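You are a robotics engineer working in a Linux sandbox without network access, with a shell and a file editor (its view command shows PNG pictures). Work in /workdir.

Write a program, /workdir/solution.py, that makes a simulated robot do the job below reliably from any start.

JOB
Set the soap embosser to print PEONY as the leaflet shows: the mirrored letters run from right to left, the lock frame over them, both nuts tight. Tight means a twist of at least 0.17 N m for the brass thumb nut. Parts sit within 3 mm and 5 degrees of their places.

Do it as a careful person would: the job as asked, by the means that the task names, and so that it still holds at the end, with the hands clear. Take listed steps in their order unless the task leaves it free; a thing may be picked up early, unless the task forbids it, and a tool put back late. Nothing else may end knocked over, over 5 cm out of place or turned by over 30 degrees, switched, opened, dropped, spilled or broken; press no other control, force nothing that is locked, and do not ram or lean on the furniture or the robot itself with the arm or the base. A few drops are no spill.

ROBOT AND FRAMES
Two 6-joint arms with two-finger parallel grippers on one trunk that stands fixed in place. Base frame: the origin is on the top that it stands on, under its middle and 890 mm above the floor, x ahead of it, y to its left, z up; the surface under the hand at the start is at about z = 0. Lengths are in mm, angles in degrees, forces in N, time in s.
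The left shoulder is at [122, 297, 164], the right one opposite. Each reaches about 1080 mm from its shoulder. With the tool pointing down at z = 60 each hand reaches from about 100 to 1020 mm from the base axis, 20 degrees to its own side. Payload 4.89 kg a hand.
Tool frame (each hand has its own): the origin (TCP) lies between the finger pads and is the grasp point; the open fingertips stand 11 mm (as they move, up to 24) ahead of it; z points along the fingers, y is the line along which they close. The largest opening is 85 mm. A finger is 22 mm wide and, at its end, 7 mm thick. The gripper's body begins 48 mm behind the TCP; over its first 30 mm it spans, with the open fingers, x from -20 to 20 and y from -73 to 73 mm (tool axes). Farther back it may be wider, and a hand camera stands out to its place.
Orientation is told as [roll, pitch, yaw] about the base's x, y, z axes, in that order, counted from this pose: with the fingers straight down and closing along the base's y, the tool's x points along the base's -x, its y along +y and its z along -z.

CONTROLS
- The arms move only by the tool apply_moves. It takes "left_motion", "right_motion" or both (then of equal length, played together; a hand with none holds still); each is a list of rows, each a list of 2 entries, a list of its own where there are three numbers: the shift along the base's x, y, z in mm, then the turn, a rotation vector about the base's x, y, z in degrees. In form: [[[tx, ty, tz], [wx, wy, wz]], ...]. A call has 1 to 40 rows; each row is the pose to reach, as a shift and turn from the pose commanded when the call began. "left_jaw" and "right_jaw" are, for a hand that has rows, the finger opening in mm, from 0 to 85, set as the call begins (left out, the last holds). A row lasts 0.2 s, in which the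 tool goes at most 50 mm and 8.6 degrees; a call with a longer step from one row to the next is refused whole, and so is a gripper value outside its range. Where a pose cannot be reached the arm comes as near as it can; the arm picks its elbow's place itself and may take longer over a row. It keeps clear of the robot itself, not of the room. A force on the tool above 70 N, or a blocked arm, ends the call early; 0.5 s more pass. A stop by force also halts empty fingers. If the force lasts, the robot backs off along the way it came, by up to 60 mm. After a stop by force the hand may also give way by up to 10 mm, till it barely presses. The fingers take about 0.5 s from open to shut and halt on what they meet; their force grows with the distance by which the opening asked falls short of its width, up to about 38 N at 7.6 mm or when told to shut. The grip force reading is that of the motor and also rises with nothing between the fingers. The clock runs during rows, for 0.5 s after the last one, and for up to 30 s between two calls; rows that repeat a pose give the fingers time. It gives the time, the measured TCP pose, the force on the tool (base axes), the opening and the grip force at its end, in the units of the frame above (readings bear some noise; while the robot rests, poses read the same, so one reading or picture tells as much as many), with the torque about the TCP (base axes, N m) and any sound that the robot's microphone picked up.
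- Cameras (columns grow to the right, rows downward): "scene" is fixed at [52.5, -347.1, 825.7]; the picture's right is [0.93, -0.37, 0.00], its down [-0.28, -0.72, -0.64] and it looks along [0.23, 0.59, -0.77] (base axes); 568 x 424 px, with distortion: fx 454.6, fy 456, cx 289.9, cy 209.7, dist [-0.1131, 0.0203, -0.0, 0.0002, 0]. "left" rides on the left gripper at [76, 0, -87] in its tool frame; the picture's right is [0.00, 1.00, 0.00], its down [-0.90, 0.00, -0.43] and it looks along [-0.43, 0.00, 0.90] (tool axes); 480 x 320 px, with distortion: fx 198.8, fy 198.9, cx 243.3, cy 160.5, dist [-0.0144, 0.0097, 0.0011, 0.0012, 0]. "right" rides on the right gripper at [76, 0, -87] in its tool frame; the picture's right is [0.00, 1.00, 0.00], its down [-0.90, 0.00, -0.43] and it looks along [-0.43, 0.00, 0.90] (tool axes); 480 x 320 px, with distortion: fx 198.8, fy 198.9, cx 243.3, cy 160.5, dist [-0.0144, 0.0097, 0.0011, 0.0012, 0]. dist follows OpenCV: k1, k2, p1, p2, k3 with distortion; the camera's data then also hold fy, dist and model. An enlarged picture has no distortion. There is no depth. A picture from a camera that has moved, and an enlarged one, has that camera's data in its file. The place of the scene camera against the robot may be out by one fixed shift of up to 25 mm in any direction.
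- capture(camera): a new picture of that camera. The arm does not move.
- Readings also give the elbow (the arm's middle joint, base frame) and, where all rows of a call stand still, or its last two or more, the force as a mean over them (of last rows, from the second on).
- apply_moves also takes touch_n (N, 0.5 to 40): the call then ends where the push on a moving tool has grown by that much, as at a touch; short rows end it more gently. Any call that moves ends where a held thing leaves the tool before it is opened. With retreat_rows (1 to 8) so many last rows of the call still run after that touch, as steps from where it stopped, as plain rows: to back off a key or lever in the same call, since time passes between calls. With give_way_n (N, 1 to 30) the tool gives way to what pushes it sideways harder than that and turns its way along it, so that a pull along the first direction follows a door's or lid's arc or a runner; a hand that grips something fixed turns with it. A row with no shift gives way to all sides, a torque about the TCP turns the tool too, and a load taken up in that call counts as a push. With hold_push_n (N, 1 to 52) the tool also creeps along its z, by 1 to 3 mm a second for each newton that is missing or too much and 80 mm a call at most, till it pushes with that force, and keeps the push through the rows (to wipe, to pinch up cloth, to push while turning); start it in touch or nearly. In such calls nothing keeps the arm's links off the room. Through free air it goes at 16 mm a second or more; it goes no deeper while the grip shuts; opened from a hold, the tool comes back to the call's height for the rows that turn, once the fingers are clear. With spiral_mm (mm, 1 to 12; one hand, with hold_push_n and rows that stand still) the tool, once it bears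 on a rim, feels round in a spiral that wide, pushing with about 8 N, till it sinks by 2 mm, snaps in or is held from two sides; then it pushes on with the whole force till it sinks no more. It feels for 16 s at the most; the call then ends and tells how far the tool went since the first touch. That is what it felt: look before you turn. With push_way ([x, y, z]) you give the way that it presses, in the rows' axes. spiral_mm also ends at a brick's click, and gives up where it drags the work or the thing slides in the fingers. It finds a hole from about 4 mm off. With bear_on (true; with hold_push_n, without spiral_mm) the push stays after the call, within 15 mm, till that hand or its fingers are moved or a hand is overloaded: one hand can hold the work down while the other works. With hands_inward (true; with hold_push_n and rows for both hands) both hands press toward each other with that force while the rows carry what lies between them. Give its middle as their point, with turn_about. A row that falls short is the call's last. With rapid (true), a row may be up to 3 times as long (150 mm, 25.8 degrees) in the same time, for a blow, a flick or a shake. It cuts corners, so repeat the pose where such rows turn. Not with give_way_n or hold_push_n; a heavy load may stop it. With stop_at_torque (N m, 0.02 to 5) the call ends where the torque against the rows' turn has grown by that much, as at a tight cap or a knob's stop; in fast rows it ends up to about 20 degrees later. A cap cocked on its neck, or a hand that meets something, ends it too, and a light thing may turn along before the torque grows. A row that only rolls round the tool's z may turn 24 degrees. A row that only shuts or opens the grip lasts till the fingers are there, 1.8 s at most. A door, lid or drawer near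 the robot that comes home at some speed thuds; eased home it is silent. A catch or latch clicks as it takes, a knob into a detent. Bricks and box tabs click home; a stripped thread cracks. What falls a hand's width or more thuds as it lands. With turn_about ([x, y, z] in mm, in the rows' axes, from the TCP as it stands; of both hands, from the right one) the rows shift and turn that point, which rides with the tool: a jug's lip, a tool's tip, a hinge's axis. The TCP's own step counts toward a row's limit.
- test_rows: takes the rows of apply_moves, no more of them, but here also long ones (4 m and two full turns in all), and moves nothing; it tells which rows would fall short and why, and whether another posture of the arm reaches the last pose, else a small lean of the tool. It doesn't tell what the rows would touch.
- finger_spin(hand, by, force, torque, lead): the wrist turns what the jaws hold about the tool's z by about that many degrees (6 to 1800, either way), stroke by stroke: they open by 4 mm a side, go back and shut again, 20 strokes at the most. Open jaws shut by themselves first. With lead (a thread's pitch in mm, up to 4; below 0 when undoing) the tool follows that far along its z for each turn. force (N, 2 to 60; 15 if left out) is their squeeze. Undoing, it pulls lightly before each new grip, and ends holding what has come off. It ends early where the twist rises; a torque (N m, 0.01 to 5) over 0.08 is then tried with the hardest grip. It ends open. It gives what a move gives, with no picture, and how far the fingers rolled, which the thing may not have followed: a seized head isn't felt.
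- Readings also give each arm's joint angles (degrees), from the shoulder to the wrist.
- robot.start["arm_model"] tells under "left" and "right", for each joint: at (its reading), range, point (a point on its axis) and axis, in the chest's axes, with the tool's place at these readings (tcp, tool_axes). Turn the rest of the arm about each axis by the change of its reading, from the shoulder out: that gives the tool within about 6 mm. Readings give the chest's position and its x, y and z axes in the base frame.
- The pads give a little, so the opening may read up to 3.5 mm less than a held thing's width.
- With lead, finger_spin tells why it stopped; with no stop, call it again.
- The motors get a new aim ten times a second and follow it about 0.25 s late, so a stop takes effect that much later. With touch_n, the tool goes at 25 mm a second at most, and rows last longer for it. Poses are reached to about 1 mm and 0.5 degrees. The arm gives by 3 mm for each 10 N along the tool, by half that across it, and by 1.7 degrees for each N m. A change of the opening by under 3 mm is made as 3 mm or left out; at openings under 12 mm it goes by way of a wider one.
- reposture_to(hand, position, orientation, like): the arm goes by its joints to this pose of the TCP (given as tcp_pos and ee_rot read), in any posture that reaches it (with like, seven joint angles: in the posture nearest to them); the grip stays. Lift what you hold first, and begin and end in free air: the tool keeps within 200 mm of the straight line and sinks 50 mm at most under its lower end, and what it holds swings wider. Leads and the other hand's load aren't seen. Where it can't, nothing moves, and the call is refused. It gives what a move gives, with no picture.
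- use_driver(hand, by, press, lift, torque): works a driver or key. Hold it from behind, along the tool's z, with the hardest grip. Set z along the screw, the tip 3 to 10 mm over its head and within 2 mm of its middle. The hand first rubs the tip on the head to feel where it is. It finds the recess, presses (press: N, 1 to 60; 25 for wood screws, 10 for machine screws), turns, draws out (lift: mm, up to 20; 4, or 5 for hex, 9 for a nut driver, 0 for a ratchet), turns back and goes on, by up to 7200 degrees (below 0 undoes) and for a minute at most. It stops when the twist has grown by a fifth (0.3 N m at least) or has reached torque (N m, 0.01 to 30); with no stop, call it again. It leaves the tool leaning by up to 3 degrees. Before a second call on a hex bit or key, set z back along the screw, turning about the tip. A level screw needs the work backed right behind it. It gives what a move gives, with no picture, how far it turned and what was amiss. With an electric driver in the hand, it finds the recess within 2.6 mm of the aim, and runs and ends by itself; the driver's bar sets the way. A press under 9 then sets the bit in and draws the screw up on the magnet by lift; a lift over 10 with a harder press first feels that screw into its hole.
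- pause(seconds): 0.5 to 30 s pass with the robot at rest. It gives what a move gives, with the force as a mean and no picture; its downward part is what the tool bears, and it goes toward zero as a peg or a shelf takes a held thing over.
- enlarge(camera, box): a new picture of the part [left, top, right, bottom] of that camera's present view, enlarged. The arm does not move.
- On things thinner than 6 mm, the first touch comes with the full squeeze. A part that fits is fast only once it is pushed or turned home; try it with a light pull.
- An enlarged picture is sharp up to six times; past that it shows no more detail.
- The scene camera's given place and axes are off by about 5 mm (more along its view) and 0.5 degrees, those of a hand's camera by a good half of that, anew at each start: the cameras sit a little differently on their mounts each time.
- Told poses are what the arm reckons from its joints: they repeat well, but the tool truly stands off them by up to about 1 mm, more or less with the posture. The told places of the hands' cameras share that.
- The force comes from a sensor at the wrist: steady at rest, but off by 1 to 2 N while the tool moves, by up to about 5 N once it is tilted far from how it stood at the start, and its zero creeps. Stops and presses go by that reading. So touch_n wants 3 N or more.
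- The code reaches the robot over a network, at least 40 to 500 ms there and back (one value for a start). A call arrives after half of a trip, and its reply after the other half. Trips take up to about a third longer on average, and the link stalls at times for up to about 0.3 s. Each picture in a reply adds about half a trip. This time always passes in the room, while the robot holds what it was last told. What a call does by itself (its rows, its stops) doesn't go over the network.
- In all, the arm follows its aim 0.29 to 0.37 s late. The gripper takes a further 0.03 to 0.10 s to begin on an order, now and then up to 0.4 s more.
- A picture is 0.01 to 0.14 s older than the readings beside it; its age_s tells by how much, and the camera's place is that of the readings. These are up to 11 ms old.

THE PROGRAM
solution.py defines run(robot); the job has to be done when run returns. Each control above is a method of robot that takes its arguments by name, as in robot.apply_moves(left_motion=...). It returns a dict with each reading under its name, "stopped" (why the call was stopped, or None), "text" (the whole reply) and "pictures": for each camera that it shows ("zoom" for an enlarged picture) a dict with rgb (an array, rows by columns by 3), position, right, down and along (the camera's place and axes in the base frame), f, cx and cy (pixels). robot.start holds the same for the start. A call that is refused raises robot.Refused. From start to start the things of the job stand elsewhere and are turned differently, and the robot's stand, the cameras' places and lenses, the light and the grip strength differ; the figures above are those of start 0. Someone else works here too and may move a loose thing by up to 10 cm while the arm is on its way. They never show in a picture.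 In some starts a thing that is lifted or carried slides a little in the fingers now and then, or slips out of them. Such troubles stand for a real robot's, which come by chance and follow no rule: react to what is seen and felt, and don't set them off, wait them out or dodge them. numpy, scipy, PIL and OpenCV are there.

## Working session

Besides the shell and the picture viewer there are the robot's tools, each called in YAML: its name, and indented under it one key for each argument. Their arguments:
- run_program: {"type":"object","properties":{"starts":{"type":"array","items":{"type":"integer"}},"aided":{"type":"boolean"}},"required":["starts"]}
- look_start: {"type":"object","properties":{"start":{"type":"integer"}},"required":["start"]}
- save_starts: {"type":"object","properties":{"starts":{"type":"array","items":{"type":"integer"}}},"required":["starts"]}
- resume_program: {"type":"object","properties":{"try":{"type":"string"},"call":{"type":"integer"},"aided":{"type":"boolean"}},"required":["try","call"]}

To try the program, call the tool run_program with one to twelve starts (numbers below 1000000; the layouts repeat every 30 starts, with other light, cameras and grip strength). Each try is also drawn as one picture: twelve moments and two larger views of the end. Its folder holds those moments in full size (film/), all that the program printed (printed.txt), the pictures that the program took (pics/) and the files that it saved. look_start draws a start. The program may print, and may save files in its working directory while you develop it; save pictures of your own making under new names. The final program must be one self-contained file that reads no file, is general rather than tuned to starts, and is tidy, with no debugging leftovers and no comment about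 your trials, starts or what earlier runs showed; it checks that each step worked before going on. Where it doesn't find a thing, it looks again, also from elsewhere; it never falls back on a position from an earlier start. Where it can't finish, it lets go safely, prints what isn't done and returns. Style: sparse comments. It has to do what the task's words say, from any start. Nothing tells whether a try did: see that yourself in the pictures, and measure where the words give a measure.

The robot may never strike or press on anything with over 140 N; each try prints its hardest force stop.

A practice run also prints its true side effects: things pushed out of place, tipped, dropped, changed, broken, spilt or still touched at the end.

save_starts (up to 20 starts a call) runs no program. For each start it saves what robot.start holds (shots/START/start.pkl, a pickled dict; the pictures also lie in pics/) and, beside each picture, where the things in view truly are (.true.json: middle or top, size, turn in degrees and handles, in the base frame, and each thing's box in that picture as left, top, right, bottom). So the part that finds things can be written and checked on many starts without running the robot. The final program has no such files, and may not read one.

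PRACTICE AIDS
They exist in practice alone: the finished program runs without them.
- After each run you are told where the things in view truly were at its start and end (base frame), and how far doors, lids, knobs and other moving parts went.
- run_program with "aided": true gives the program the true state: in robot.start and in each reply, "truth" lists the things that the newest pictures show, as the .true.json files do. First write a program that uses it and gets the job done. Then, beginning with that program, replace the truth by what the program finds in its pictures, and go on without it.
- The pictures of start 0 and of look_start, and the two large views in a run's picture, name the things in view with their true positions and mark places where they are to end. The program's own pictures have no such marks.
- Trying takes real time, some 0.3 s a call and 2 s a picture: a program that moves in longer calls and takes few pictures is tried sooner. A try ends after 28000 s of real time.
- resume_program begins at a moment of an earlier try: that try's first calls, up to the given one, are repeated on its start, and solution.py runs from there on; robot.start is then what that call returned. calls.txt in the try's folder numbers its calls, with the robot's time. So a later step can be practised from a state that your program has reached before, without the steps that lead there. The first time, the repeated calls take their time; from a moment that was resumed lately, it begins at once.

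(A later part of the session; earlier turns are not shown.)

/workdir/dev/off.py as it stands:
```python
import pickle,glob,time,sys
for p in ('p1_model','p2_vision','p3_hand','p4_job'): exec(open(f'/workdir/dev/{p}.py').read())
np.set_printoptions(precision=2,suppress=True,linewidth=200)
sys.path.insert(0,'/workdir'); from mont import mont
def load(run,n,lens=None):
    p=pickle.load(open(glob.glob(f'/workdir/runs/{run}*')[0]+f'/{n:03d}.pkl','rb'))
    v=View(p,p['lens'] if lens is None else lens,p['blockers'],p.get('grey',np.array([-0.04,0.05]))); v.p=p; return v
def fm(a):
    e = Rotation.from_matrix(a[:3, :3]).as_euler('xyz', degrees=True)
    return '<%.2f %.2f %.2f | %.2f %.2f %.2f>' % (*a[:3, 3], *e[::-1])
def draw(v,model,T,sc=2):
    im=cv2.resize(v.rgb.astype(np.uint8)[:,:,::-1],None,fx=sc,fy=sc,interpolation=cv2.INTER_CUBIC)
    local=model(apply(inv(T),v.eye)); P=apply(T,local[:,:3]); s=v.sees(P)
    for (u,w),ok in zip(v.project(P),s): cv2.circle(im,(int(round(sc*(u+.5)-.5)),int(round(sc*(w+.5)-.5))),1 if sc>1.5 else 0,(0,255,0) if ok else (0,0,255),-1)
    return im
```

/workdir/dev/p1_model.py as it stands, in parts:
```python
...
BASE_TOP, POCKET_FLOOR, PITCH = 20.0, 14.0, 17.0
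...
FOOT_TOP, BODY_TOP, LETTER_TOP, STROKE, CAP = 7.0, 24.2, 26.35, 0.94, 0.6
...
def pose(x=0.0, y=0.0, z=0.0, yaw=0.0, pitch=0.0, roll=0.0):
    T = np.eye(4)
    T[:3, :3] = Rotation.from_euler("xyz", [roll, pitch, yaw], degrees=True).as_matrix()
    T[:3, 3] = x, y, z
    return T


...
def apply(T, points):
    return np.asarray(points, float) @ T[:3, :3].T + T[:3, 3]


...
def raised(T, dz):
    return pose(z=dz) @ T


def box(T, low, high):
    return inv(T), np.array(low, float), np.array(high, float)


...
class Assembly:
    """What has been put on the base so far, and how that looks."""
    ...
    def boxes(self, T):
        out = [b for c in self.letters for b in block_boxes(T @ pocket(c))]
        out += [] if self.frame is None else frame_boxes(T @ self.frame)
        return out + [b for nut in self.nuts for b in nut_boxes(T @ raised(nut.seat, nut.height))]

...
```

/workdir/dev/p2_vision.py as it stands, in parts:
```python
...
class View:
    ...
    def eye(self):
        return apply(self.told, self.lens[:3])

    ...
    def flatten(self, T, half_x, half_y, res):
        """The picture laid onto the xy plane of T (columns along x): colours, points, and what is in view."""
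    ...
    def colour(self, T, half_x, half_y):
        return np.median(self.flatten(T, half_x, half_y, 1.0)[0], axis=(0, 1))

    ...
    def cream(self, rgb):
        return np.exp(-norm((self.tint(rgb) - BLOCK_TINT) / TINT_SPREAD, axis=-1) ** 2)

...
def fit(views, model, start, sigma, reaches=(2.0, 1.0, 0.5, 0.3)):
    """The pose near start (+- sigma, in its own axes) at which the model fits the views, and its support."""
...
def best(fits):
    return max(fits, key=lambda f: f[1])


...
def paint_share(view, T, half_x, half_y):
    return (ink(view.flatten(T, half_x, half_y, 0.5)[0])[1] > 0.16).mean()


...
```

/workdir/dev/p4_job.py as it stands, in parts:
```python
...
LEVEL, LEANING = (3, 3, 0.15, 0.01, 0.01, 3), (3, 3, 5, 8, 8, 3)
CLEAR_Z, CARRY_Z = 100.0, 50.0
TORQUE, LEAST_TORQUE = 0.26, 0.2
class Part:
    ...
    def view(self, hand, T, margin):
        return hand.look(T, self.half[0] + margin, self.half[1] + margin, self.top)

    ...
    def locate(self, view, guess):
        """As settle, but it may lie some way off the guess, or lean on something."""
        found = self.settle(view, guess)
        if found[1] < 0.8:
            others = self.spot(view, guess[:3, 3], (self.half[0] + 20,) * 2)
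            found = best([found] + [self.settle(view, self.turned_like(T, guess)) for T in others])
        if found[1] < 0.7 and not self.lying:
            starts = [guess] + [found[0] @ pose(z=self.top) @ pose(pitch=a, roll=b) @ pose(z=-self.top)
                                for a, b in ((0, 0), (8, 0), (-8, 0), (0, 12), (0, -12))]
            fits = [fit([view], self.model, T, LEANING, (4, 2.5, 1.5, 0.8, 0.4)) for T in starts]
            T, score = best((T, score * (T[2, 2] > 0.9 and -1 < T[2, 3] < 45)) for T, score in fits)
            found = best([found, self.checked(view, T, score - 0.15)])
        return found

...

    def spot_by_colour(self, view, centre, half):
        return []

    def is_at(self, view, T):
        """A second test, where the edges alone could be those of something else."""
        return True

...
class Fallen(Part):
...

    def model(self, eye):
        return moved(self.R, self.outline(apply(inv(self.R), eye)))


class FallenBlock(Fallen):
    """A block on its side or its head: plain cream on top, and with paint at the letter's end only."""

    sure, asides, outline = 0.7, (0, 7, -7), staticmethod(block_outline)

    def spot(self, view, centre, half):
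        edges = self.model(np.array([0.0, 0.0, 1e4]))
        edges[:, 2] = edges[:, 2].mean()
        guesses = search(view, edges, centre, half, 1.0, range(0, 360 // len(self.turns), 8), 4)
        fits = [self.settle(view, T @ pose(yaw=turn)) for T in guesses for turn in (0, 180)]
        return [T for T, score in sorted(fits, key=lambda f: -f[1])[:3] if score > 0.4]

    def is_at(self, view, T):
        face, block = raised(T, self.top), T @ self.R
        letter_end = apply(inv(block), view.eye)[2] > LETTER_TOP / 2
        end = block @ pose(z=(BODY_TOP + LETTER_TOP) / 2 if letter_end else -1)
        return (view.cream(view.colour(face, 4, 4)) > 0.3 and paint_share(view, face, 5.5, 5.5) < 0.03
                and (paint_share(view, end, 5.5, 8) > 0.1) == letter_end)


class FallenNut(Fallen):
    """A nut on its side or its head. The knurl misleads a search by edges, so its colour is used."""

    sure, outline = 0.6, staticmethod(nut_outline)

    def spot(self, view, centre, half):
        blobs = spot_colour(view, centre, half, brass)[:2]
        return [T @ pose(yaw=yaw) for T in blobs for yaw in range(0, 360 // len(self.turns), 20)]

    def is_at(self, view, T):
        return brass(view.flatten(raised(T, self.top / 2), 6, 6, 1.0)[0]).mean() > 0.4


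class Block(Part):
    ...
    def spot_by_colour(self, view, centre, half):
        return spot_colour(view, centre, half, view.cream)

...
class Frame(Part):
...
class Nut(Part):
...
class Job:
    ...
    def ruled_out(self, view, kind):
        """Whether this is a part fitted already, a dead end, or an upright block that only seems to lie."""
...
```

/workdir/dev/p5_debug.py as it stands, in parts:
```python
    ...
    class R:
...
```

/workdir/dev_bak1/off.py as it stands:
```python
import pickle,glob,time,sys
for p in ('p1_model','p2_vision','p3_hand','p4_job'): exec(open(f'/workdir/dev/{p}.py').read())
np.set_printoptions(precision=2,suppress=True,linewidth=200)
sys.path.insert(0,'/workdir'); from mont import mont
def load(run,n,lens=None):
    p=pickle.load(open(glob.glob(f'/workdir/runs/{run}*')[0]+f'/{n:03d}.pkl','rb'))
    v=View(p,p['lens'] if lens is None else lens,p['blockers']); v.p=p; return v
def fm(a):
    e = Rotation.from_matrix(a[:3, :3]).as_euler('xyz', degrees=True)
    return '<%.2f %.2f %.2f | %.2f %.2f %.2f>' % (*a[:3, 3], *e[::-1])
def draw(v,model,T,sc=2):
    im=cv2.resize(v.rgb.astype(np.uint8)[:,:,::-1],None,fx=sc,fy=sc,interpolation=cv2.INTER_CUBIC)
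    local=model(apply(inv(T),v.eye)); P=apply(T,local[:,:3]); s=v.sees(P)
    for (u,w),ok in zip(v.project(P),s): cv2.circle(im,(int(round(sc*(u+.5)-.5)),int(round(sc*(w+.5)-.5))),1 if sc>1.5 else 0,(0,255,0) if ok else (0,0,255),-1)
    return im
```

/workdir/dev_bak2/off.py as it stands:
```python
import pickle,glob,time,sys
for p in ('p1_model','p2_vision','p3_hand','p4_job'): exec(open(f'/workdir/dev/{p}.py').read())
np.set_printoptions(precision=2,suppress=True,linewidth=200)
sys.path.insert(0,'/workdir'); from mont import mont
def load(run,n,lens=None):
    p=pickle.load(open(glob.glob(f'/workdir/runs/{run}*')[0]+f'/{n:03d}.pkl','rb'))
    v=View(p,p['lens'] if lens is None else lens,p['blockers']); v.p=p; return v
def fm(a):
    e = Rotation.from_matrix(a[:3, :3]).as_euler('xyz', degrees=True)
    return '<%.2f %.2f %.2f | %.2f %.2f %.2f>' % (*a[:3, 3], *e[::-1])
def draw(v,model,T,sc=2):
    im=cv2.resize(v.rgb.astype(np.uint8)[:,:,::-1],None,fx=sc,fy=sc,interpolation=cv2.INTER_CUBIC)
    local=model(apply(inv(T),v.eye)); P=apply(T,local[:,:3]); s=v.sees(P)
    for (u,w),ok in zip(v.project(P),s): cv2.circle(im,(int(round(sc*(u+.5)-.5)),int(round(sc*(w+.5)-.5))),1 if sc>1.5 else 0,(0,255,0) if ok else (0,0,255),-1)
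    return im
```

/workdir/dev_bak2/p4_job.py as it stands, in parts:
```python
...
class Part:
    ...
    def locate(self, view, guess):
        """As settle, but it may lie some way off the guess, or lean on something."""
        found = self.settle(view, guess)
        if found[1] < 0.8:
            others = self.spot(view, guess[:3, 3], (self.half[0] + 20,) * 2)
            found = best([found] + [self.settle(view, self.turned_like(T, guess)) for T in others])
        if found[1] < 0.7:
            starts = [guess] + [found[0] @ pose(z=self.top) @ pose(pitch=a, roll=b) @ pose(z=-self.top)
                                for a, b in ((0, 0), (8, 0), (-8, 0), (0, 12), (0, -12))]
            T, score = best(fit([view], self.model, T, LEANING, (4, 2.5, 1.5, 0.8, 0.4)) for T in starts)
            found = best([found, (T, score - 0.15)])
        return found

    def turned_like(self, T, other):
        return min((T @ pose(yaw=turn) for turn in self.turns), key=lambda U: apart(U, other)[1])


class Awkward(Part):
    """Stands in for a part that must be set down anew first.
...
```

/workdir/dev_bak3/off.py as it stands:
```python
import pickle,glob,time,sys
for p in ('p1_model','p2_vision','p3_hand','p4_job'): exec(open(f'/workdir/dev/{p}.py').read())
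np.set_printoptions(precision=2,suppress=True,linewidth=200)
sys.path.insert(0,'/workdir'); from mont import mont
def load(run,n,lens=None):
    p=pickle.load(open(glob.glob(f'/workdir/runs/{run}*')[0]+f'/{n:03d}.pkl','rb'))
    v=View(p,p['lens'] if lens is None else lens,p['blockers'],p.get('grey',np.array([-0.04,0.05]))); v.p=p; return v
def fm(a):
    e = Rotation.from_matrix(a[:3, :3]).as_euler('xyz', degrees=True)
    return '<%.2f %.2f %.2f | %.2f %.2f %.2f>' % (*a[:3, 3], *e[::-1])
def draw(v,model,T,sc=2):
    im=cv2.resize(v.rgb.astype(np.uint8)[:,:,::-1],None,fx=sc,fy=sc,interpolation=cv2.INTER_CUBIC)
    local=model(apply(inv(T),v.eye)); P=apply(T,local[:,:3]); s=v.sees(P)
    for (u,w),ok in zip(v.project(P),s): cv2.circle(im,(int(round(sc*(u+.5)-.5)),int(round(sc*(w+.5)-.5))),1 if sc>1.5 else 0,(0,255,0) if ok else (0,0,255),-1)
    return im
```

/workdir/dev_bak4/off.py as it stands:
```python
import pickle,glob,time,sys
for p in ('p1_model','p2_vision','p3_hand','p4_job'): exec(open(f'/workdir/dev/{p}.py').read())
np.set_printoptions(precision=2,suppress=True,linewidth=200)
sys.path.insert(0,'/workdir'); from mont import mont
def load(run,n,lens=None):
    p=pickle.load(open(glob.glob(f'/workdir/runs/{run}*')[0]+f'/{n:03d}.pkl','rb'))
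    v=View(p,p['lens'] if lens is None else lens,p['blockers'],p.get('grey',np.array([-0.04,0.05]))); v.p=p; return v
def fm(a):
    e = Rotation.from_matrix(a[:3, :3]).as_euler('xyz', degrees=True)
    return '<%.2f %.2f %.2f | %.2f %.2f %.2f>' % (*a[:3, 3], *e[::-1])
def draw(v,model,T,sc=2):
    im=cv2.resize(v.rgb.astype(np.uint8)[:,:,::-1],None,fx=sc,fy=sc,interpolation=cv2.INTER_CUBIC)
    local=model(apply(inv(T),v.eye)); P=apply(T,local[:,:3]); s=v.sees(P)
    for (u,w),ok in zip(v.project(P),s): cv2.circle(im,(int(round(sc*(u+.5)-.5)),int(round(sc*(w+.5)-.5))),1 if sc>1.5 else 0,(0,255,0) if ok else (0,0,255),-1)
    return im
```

```bash
cd /workdir; cat > dev/ed.py <<'E'
def sub(f,a,b,n=1):
    s=open(f).read(); assert s.count(a)==n,(f,a,s.count(a)); open(f,'w').write(s.replace(a,b))
def between(f,a,b,new):
    s=open(f).read(); i=s.index(a); j=s.index(b,i); open(f,'w').write(s[:i]+new+s[j:])
p1,p2,p3,p4=[f'/workdir/dev/{p}.py' for p in ('p1_model','p2_vision','p3_hand','p4_job')]
E
cp -r dev dev_bak5; python - <<'E'
exec(open('/workdir/dev/ed.py').read())
between(p4,'        if found[1] < 0.7 and not self.lying:','    def spot_by_colour(self, view, centre, half):\n        return []','''        if found[1] < 0.7:
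            starts = [guess] + [found[0] @ pose(z=self.top) @ pose(pitch=a, roll=b) @ pose(z=-self.top)
                                for a, b in LEANS]
            fits = [fit([view], self.model, T, LEANING, (4, 2.5, 1.5, 0.8, 0.4)) for T in starts]
            T, score = best((T, score * (T[2, 2] > 0.7 and -1 < T[2, 3] < 45)) for T, score in fits)
            found = best([found, self.checked(view, T, score - 0.15)])
        return found

    def checked(self, view, T, score):
        return T, score if score > 0.4 and self.is_at(view, T) else 0.3 * score

''')
sub(p4,'CLEAR_Z, CARRY_Z =','LEANS = [(0, 0)] + [(k * a, k * b) for k in (1, -1) for a, b in ((8, 0), (22, 0), (0, 13), (0, 33))]\nCLEAR_Z, CARRY_Z =')
sub(p4,'''        return [T for T, score in sorted(fits, key=lambda f: -f[1])[:3] if score > 0.4]
''','''        return [T for T, _ in sorted(fits, key=lambda f: -f[1])[:3]]
''')
between(p4,'''        face, block = raised(T, self.top), T @ self.R''','class FallenNut','''        face, block = T @ pose(z=self.top), T @ self.R
        if view.cream(view.colour(face, 4, 4)) < 0.3 or paint_share(view, face, 5.5, 5.5) > 0.03:
            return False
        if apply(inv(block), view.eye)[2] < LETTER_TOP / 2:
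            return paint_share(view, block @ pose(z=-1), 5.5, 8) < 0.1
        return (view.cream(view.flatten(block @ pose(z=LETTER_TOP), 5.5, 8, 0.5)[0]) < 0.3).mean() > 0.1


''')
sub(p4,'sure, asides, outline = 0.7,','sure, asides, outline = 0.6,')
sub(p1,'''    def model(self, eye):
        lower =''','''    def solids(self, T):
        return [box(T, [-100, -35, 0], [100, 35, BASE_TOP])] + self.boxes(T)

    def model(self, eye):
        lower =''')
E
cat > dev/bench.py <<'E'
exec(open('/workdir/dev/off.py').read())
import random
C=pickle.load(open('/workdir/dev/bench_'+sys.argv[1]+'.pkl','rb')); mode=sys.argv[2]; half=int(sys.argv[3])
random.seed(1)
if mode=='neg': C=[c for c in C if c['true'] is None and c['what']=='id']; random.shuffle(C); C=C[:int(sys.argv[4])]
else: C=[c for c in C if c['true'] is not None and c['part'][:3] in mode]
for c in C[half::2]:
    v=load(c['run'],c['n']); j=Job.__new__(Job); j.built=Assembly(); j.built.letters=c['letters']; j.dead_ends=[]; j.base=pose(*c['base'])
    part=Block(c['part'][-1]) if 'letter' in c['part'] else Nut(1) if c['part']=='nut' else Frame()
    v.blockers=v.blockers+j.built.solids(j.base)
    guess=v.p['asked'][0]; found=[]; allk=[]; t=time.time()
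    for i,k in enumerate((part,*part.fallen)):
        k.T,s=k.locate(v,guess); allk.append(round(float(s),2))
        if s>k.sure and not j.ruled_out(v,k): found.append((s-k.sure,i,k))
        if k is part and s>part.certain: break
    msg='NONE'
    if found:
        s,i,k=max(found,key=lambda f:f[0]); R=k.T@getattr(k,'R',np.eye(4)); mid=apply(R,[0,0,part.top/2])
        tilt=np.degrees(np.arccos(R[2,2].clip(-1,1)))
        ref=c['true'] or min([t for t in v.p['truth']],key=lambda t:norm(np.array(t['centre'][:2])-mid[:2]))
        msg=f"kind {i} tilt {tilt:.0f} err {(mid-ref['centre']).round().astype(int).tolist()}"+('' if c['true'] else ' '+ref['name'])
        if mode=='neg' and i==0 and norm(mid-ref['centre'])<12 and tilt<10: continue
    elif mode=='neg': continue
    print(c['run'][9:],c['n'],c['what'][0],c['part'][-3:],c['true'] and (c['true']['tilt'],c['true']['foot_top_z']),allk,msg,flush=True)
E
cat > dev/b.sh <<'E'
#!/bin/bash
export OMP_NUM_THREADS=1 OPENBLAS_NUM_THREADS=1
python /workdir/dev/bench.py $1 $2 0 $3 > /tmp/b0 2>&1 & python /workdir/dev/bench.py $1 $2 1 $3 > /tmp/b1 2>&1; wait; cat /tmp/b0 /tmp/b1 | sort -k1,1n -k2,2n | sed 's/\.0\([],]\)/\1/g; s/, /,/g; s/er //'
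E
chmod +x dev/b.sh; time dev/b.sh 039 let
```

```text
5 22 i r P (90,[0,14]) [0.05,0.7,0.44,0.43] kind 1 tilt 90 err [-1,1,0]
5 32 i r P (90,[0,14]) [0.06,0.67,0.11,0.58] kind 1 tilt 90 err [-1,0,0]
5 48 i r P (90,[0,14]) [0.06,0.97,0.11,0.1] kind 1 tilt 90 err [-1,0,0]
5 50 h r P (90,[0,14]) [0.1,0.95,0.55,0.68] kind 1 tilt 90 err [0,1,0]
8 22 i r P (90,[20,34]) [0.08,0.88,0.25,0.27] kind 1 tilt 90 err [-1,2,-12]
8 24 h r P (90,[20,34]) [0.11,0.81,0.43,0.58] kind 1 tilt 90 err [0,0,0]
8 43 i r E (77,[8,27]) [0.11,0.9,0.45,0.21] kind 1 tilt 90 err [-3,-1,-10]
8 71 i r E (77,[8,27]) [0.06,0.79,0.48,0.17] kind 1 tilt 75 err [-1,-3,-3]
8 84 i r E (77,[8,27]) [0.02,0.82,0.12,0.2] kind 1 tilt 74 err [-2,-1,1]
8 293 i r O (90,[20,34]) [0.15,0.21,0.27,0.27] NONE
8 306 i r O (77,[8,27]) [0.13,0.75,0.51,0.45] kind 1 tilt 90 err [-2,-2,-2]
8 319 i r O (90,[20,34]) [0.1,0.27,0.23,0.52] NONE
8 322 h r O (90,[20,34]) [0.1,0.92,0.46,0.66] kind 1 tilt 90 err [-1,0,0]
8 342 i r N (90,[8,22]) [0.04,0.92,0.43,0.57] kind 1 tilt 90 err [-1,0,0]
8 344 h r N (90,[8,22]) [0.07,0.93,0.47,0.52] kind 1 tilt 90 err [0,0,0]
8 349 i r N (90,[0,14]) [0.07,0.63,0.5,0.12] kind 1 tilt 89 err [5,1,13]
8 352 i r N (77,[8,27]) [0.06,0.8,0.43,0.55] kind 1 tilt 90 err [-3,-1,-2]
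8 354 h r N (77,[8,27]) [0.08,0.85,0.5,0.58] kind 1 tilt 90 err [-2,-1,-2]
8 360 i r N (90,[0,14]) [0.08,0.27,0.12,0.21] NONE
8 363 h r N (90,[0,14]) [0.07,0.71,0.63,0.42] kind 1 tilt 90 err [0,0,0]
8 369 i r N (90,[0,14]) [0.05,0.88,0.45,0.4] kind 1 tilt 90 err [0,-1,0]
8 391 i r N (90,[0,14]) [0.06,0.91,0.41,0.1] kind 1 tilt 90 err [-1,0,0]
8 402 i r N (90,[0,14]) [0.06,0.68,0.1,0.51] kind 1 tilt 90 err [8,4,20]
8 520 h r N (90,[0,14]) [0.03,0.9,0.53,0.6] kind 1 tilt 90 err [0,0,0]
10 22 i r P (90,[0,14]) [0.04,0.46,0.41,0.12] NONE
10 51 i r P (90,[0,14]) [0.04,0.76,0.5,0.13] kind 1 tilt 92 err [4,5,17]
10 62 i r P (90,[0,14]) [0.05,0.78,0.13,0.18] kind 1 tilt 90 err [-1,1,0]
10 214 h r P (90,[0,14]) [0.02,0.9,0.6,0.56] kind 1 tilt 90 err [-1,0,0]
10 215 h r P (90,[0,14]) [0.09,0.91,0.49,0.56] kind 1 tilt 90 err [-1,0,0]
10 237 i r E (90,[0,14]) [0.04,0.2,0.1,0.11] NONE
10 248 i r E (90,[0,14]) [0.03,0.87,0.1,0.08] kind 1 tilt 90 err [-1,1,0]
10 250 h r E (90,[0,14]) [0.07,0.75,0.19,0.43] kind 1 tilt 90 err [0,2,0]
10 283 i r N (90,[20,34]) [0.07,0.71,0.57,0.61] kind 1 tilt 94 err [-1,2,-1]
10 285 h r N (90,[20,34]) [0.06,0.91,0.17,0.58] kind 1 tilt 90 err [0,2,0]
10 305 i r Y (64,[0,23]) [0.11,0.76,0.12,0.52] kind 1 tilt 90 err [-1,1,-5]
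10 307 h r Y (64,[0,23]) [0.12,0.74,0.51,0.53] kind 1 tilt 90 err [0,0,-5]
10 312 i r Y (64,[0,23]) [0.1,0.81,0.55,0.15] kind 1 tilt 63 err [0,1,1]
10 338 i r Y (64,[0,23]) [0.1,0.85,0.53,0.6] kind 1 tilt 90 err [-1,-1,-5]
10 349 i r Y (64,[0,23]) [0.08,0.53,0.17,0.17] NONE
10 428 i r Y (64,[0,23]) [0.09,0.84,0.44,0.51] kind 1 tilt 90 err [-1,0,-5]
15 22 i r P (90,[0,14]) [0.08,0.79,0.41,0.47] kind 1 tilt 90 err [-2,-2,0]
15 24 h r P (90,[0,14]) [0.09,0.91,0.73,0.25] kind 1 tilt 90 err [0,-2,0]
15 29 i r P (90,[0,14]) [0.09,0.79,0.12,0.47] kind 1 tilt 90 err [8,-2,20]
15 31 h r P (90,[0,14]) [0.04,0.6,0.6,0.1] kind 2 tilt 102 err [4,-19,24]
15 64 i r P (90,[0,14]) [0.09,0.71,0.09,0.47] kind 1 tilt 90 err [0,-2,0]
15 66 h r P (90,[0,14]) [0.09,0.8,0.47,0.64] kind 1 tilt 90 err [1,-1,0]
15 103 i r O (90,[0,14]) [0.06,0.82,0.41,0.48] kind 1 tilt 90 err [-1,-1,0]
15 105 h r O (90,[0,14]) [0.08,0.8,0.53,0.21] kind 1 tilt 90 err [0,0,0]
15 147 i r Y (90,[0,14]) [0.03,0.86,0.42,0.11] kind 1 tilt 90 err [0,-2,0]
15 149 h r Y (90,[0,14]) [0.08,0.96,0.58,0.64] kind 1 tilt 90 err [1,-1,0]
19 24 i r P (90,[8,22]) [0.03,0.88,0.61,0.46] kind 1 tilt 90 err [-1,-1,0]
19 26 h r P (90,[8,22]) [0.1,0.95,0.48,0.11] kind 1 tilt 90 err [0,-1,0]
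19 46 i r E (90,[0,14]) [0.04,0.93,0.12,0.1] kind 1 tilt 90 err [-1,1,0]
19 55 i r E (90,[0,14]) [0.04,0.79,0.46,0.11] kind 1 tilt 90 err [0,1,0]
19 57 h r E (90,[0,14]) [0.06,0.96,0.43,0.56] kind 1 tilt 90 err [-1,1,0]
19 63 i r E (90,[0,14]) [0.09,0.72,0.58,0.11] kind 1 tilt 90 err [0,1,0]
19 93 i r E (90,[0,14]) [0.08,0.77,0.11,0.12] kind 1 tilt 90 err [0,1,0]
19 107 i r E (90,[0,14]) [0.04,0.84,0.5,0.43] kind 1 tilt 90 err [-1,1,0]
19 274 i r N (90,[8,22]) [0.07,0.82,0.27,0.26] kind 1 tilt 90 err [0,1,0]
19 300 i r N (90,[8,22]) [0.06,0.24,0.47,0.6] NONE
19 311 i r N (90,[8,22]) [0.04,0.9,0.47,0.41] kind 1 tilt 90 err [0,1,0]
19 313 h r N (90,[8,22]) [0.1,0.95,0.51,0.53] kind 1 tilt 90 err [0,1,0]
19 319 i r N (90,[0,14]) [0.07,0.74,0.47,0.48] kind 1 tilt 92 err [4,0,8]
19 322 h r N (90,[0,14]) [0.09,0.93,0.57,0.49] kind 1 tilt 90 err [0,1,0]
19 343 i r Y (90,[8,22]) [0.08,0.76,0.1,0.08] kind 1 tilt 90 err [0,3,0]
19 345 h r Y (90,[8,22]) [0.09,0.95,0.45,0.65] kind 1 tilt 90 err [0,0,0]
29 75 i r N (90,[8,22]) [0.02,0.82,0.11,0.1] kind 1 tilt 76 err [-3,5,-8]
29 109 i r N (90,[8,22]) [0.04,0.93,0.44,0.46] kind 1 tilt 90 err [-2,1,-8]
29 111 h r N (90,[8,22]) [0.08,0.95,0.54,0.71] kind 1 tilt 90 err [1,1,0]
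real	2m26.473s
user	4m44.053s
sys	0m0.179s
```

```bash
cd /workdir; ls; wc -l dev/*.py final_v1.py solution.py
```

```text
build.py
dev
dev_bak1
dev_bak2
dev_bak3
dev_bak4
dev_bak5
final_v1.py
lay.py
mont.py
pics
runs
shots
solution.py
start0
    24 dev/bench.py
    26 dev/bench_make.py
    21 dev/clear.py
    50 dev/core0.py
    28 dev/e1.py
    23 dev/e2.py
    27 dev/e3.py
    32 dev/e4.py
    20 dev/e5.py
     5 dev/ed.py
    15 dev/holds.py
    17 dev/m1.py
    11 dev/m2.py
    33 dev/m3.py
    87 dev/m4.py
    15 dev/ms.py
    15 dev/off.py
   283 dev/p1_model.py
   274 dev/p2_vision.py
   166 dev/p3_hand.py
   696 dev/p4_job.py
    63 dev/p5_debug.py
    19 dev/sh.py
     8 dev/show.py
    32 dev/t1.py
    11 dev/t10.py
    15 dev/t11.py
    30 dev/t12.py
     5 dev/t13.py
     6 dev/t14.py
     3 dev/t15.py
    13 dev/t16.py
    29 dev/t2.py
     5 dev/t3.py
    31 dev/t4.py
    16 dev/t5.py
     8 dev/t6.py
    19 dev/t7.py
     5 dev/t8.py
    15 dev/t9.py
   100 dev/v0.py
    21 dev/x_dead.py
    25 dev/x_drop.py
    22 dev/x_reach.py
    27 dev/x_res.py
    20 dev/x_side.py
    18 dev/x_tq.py
  1331 final_v1.py
  1506 solution.py
  5271 total
```

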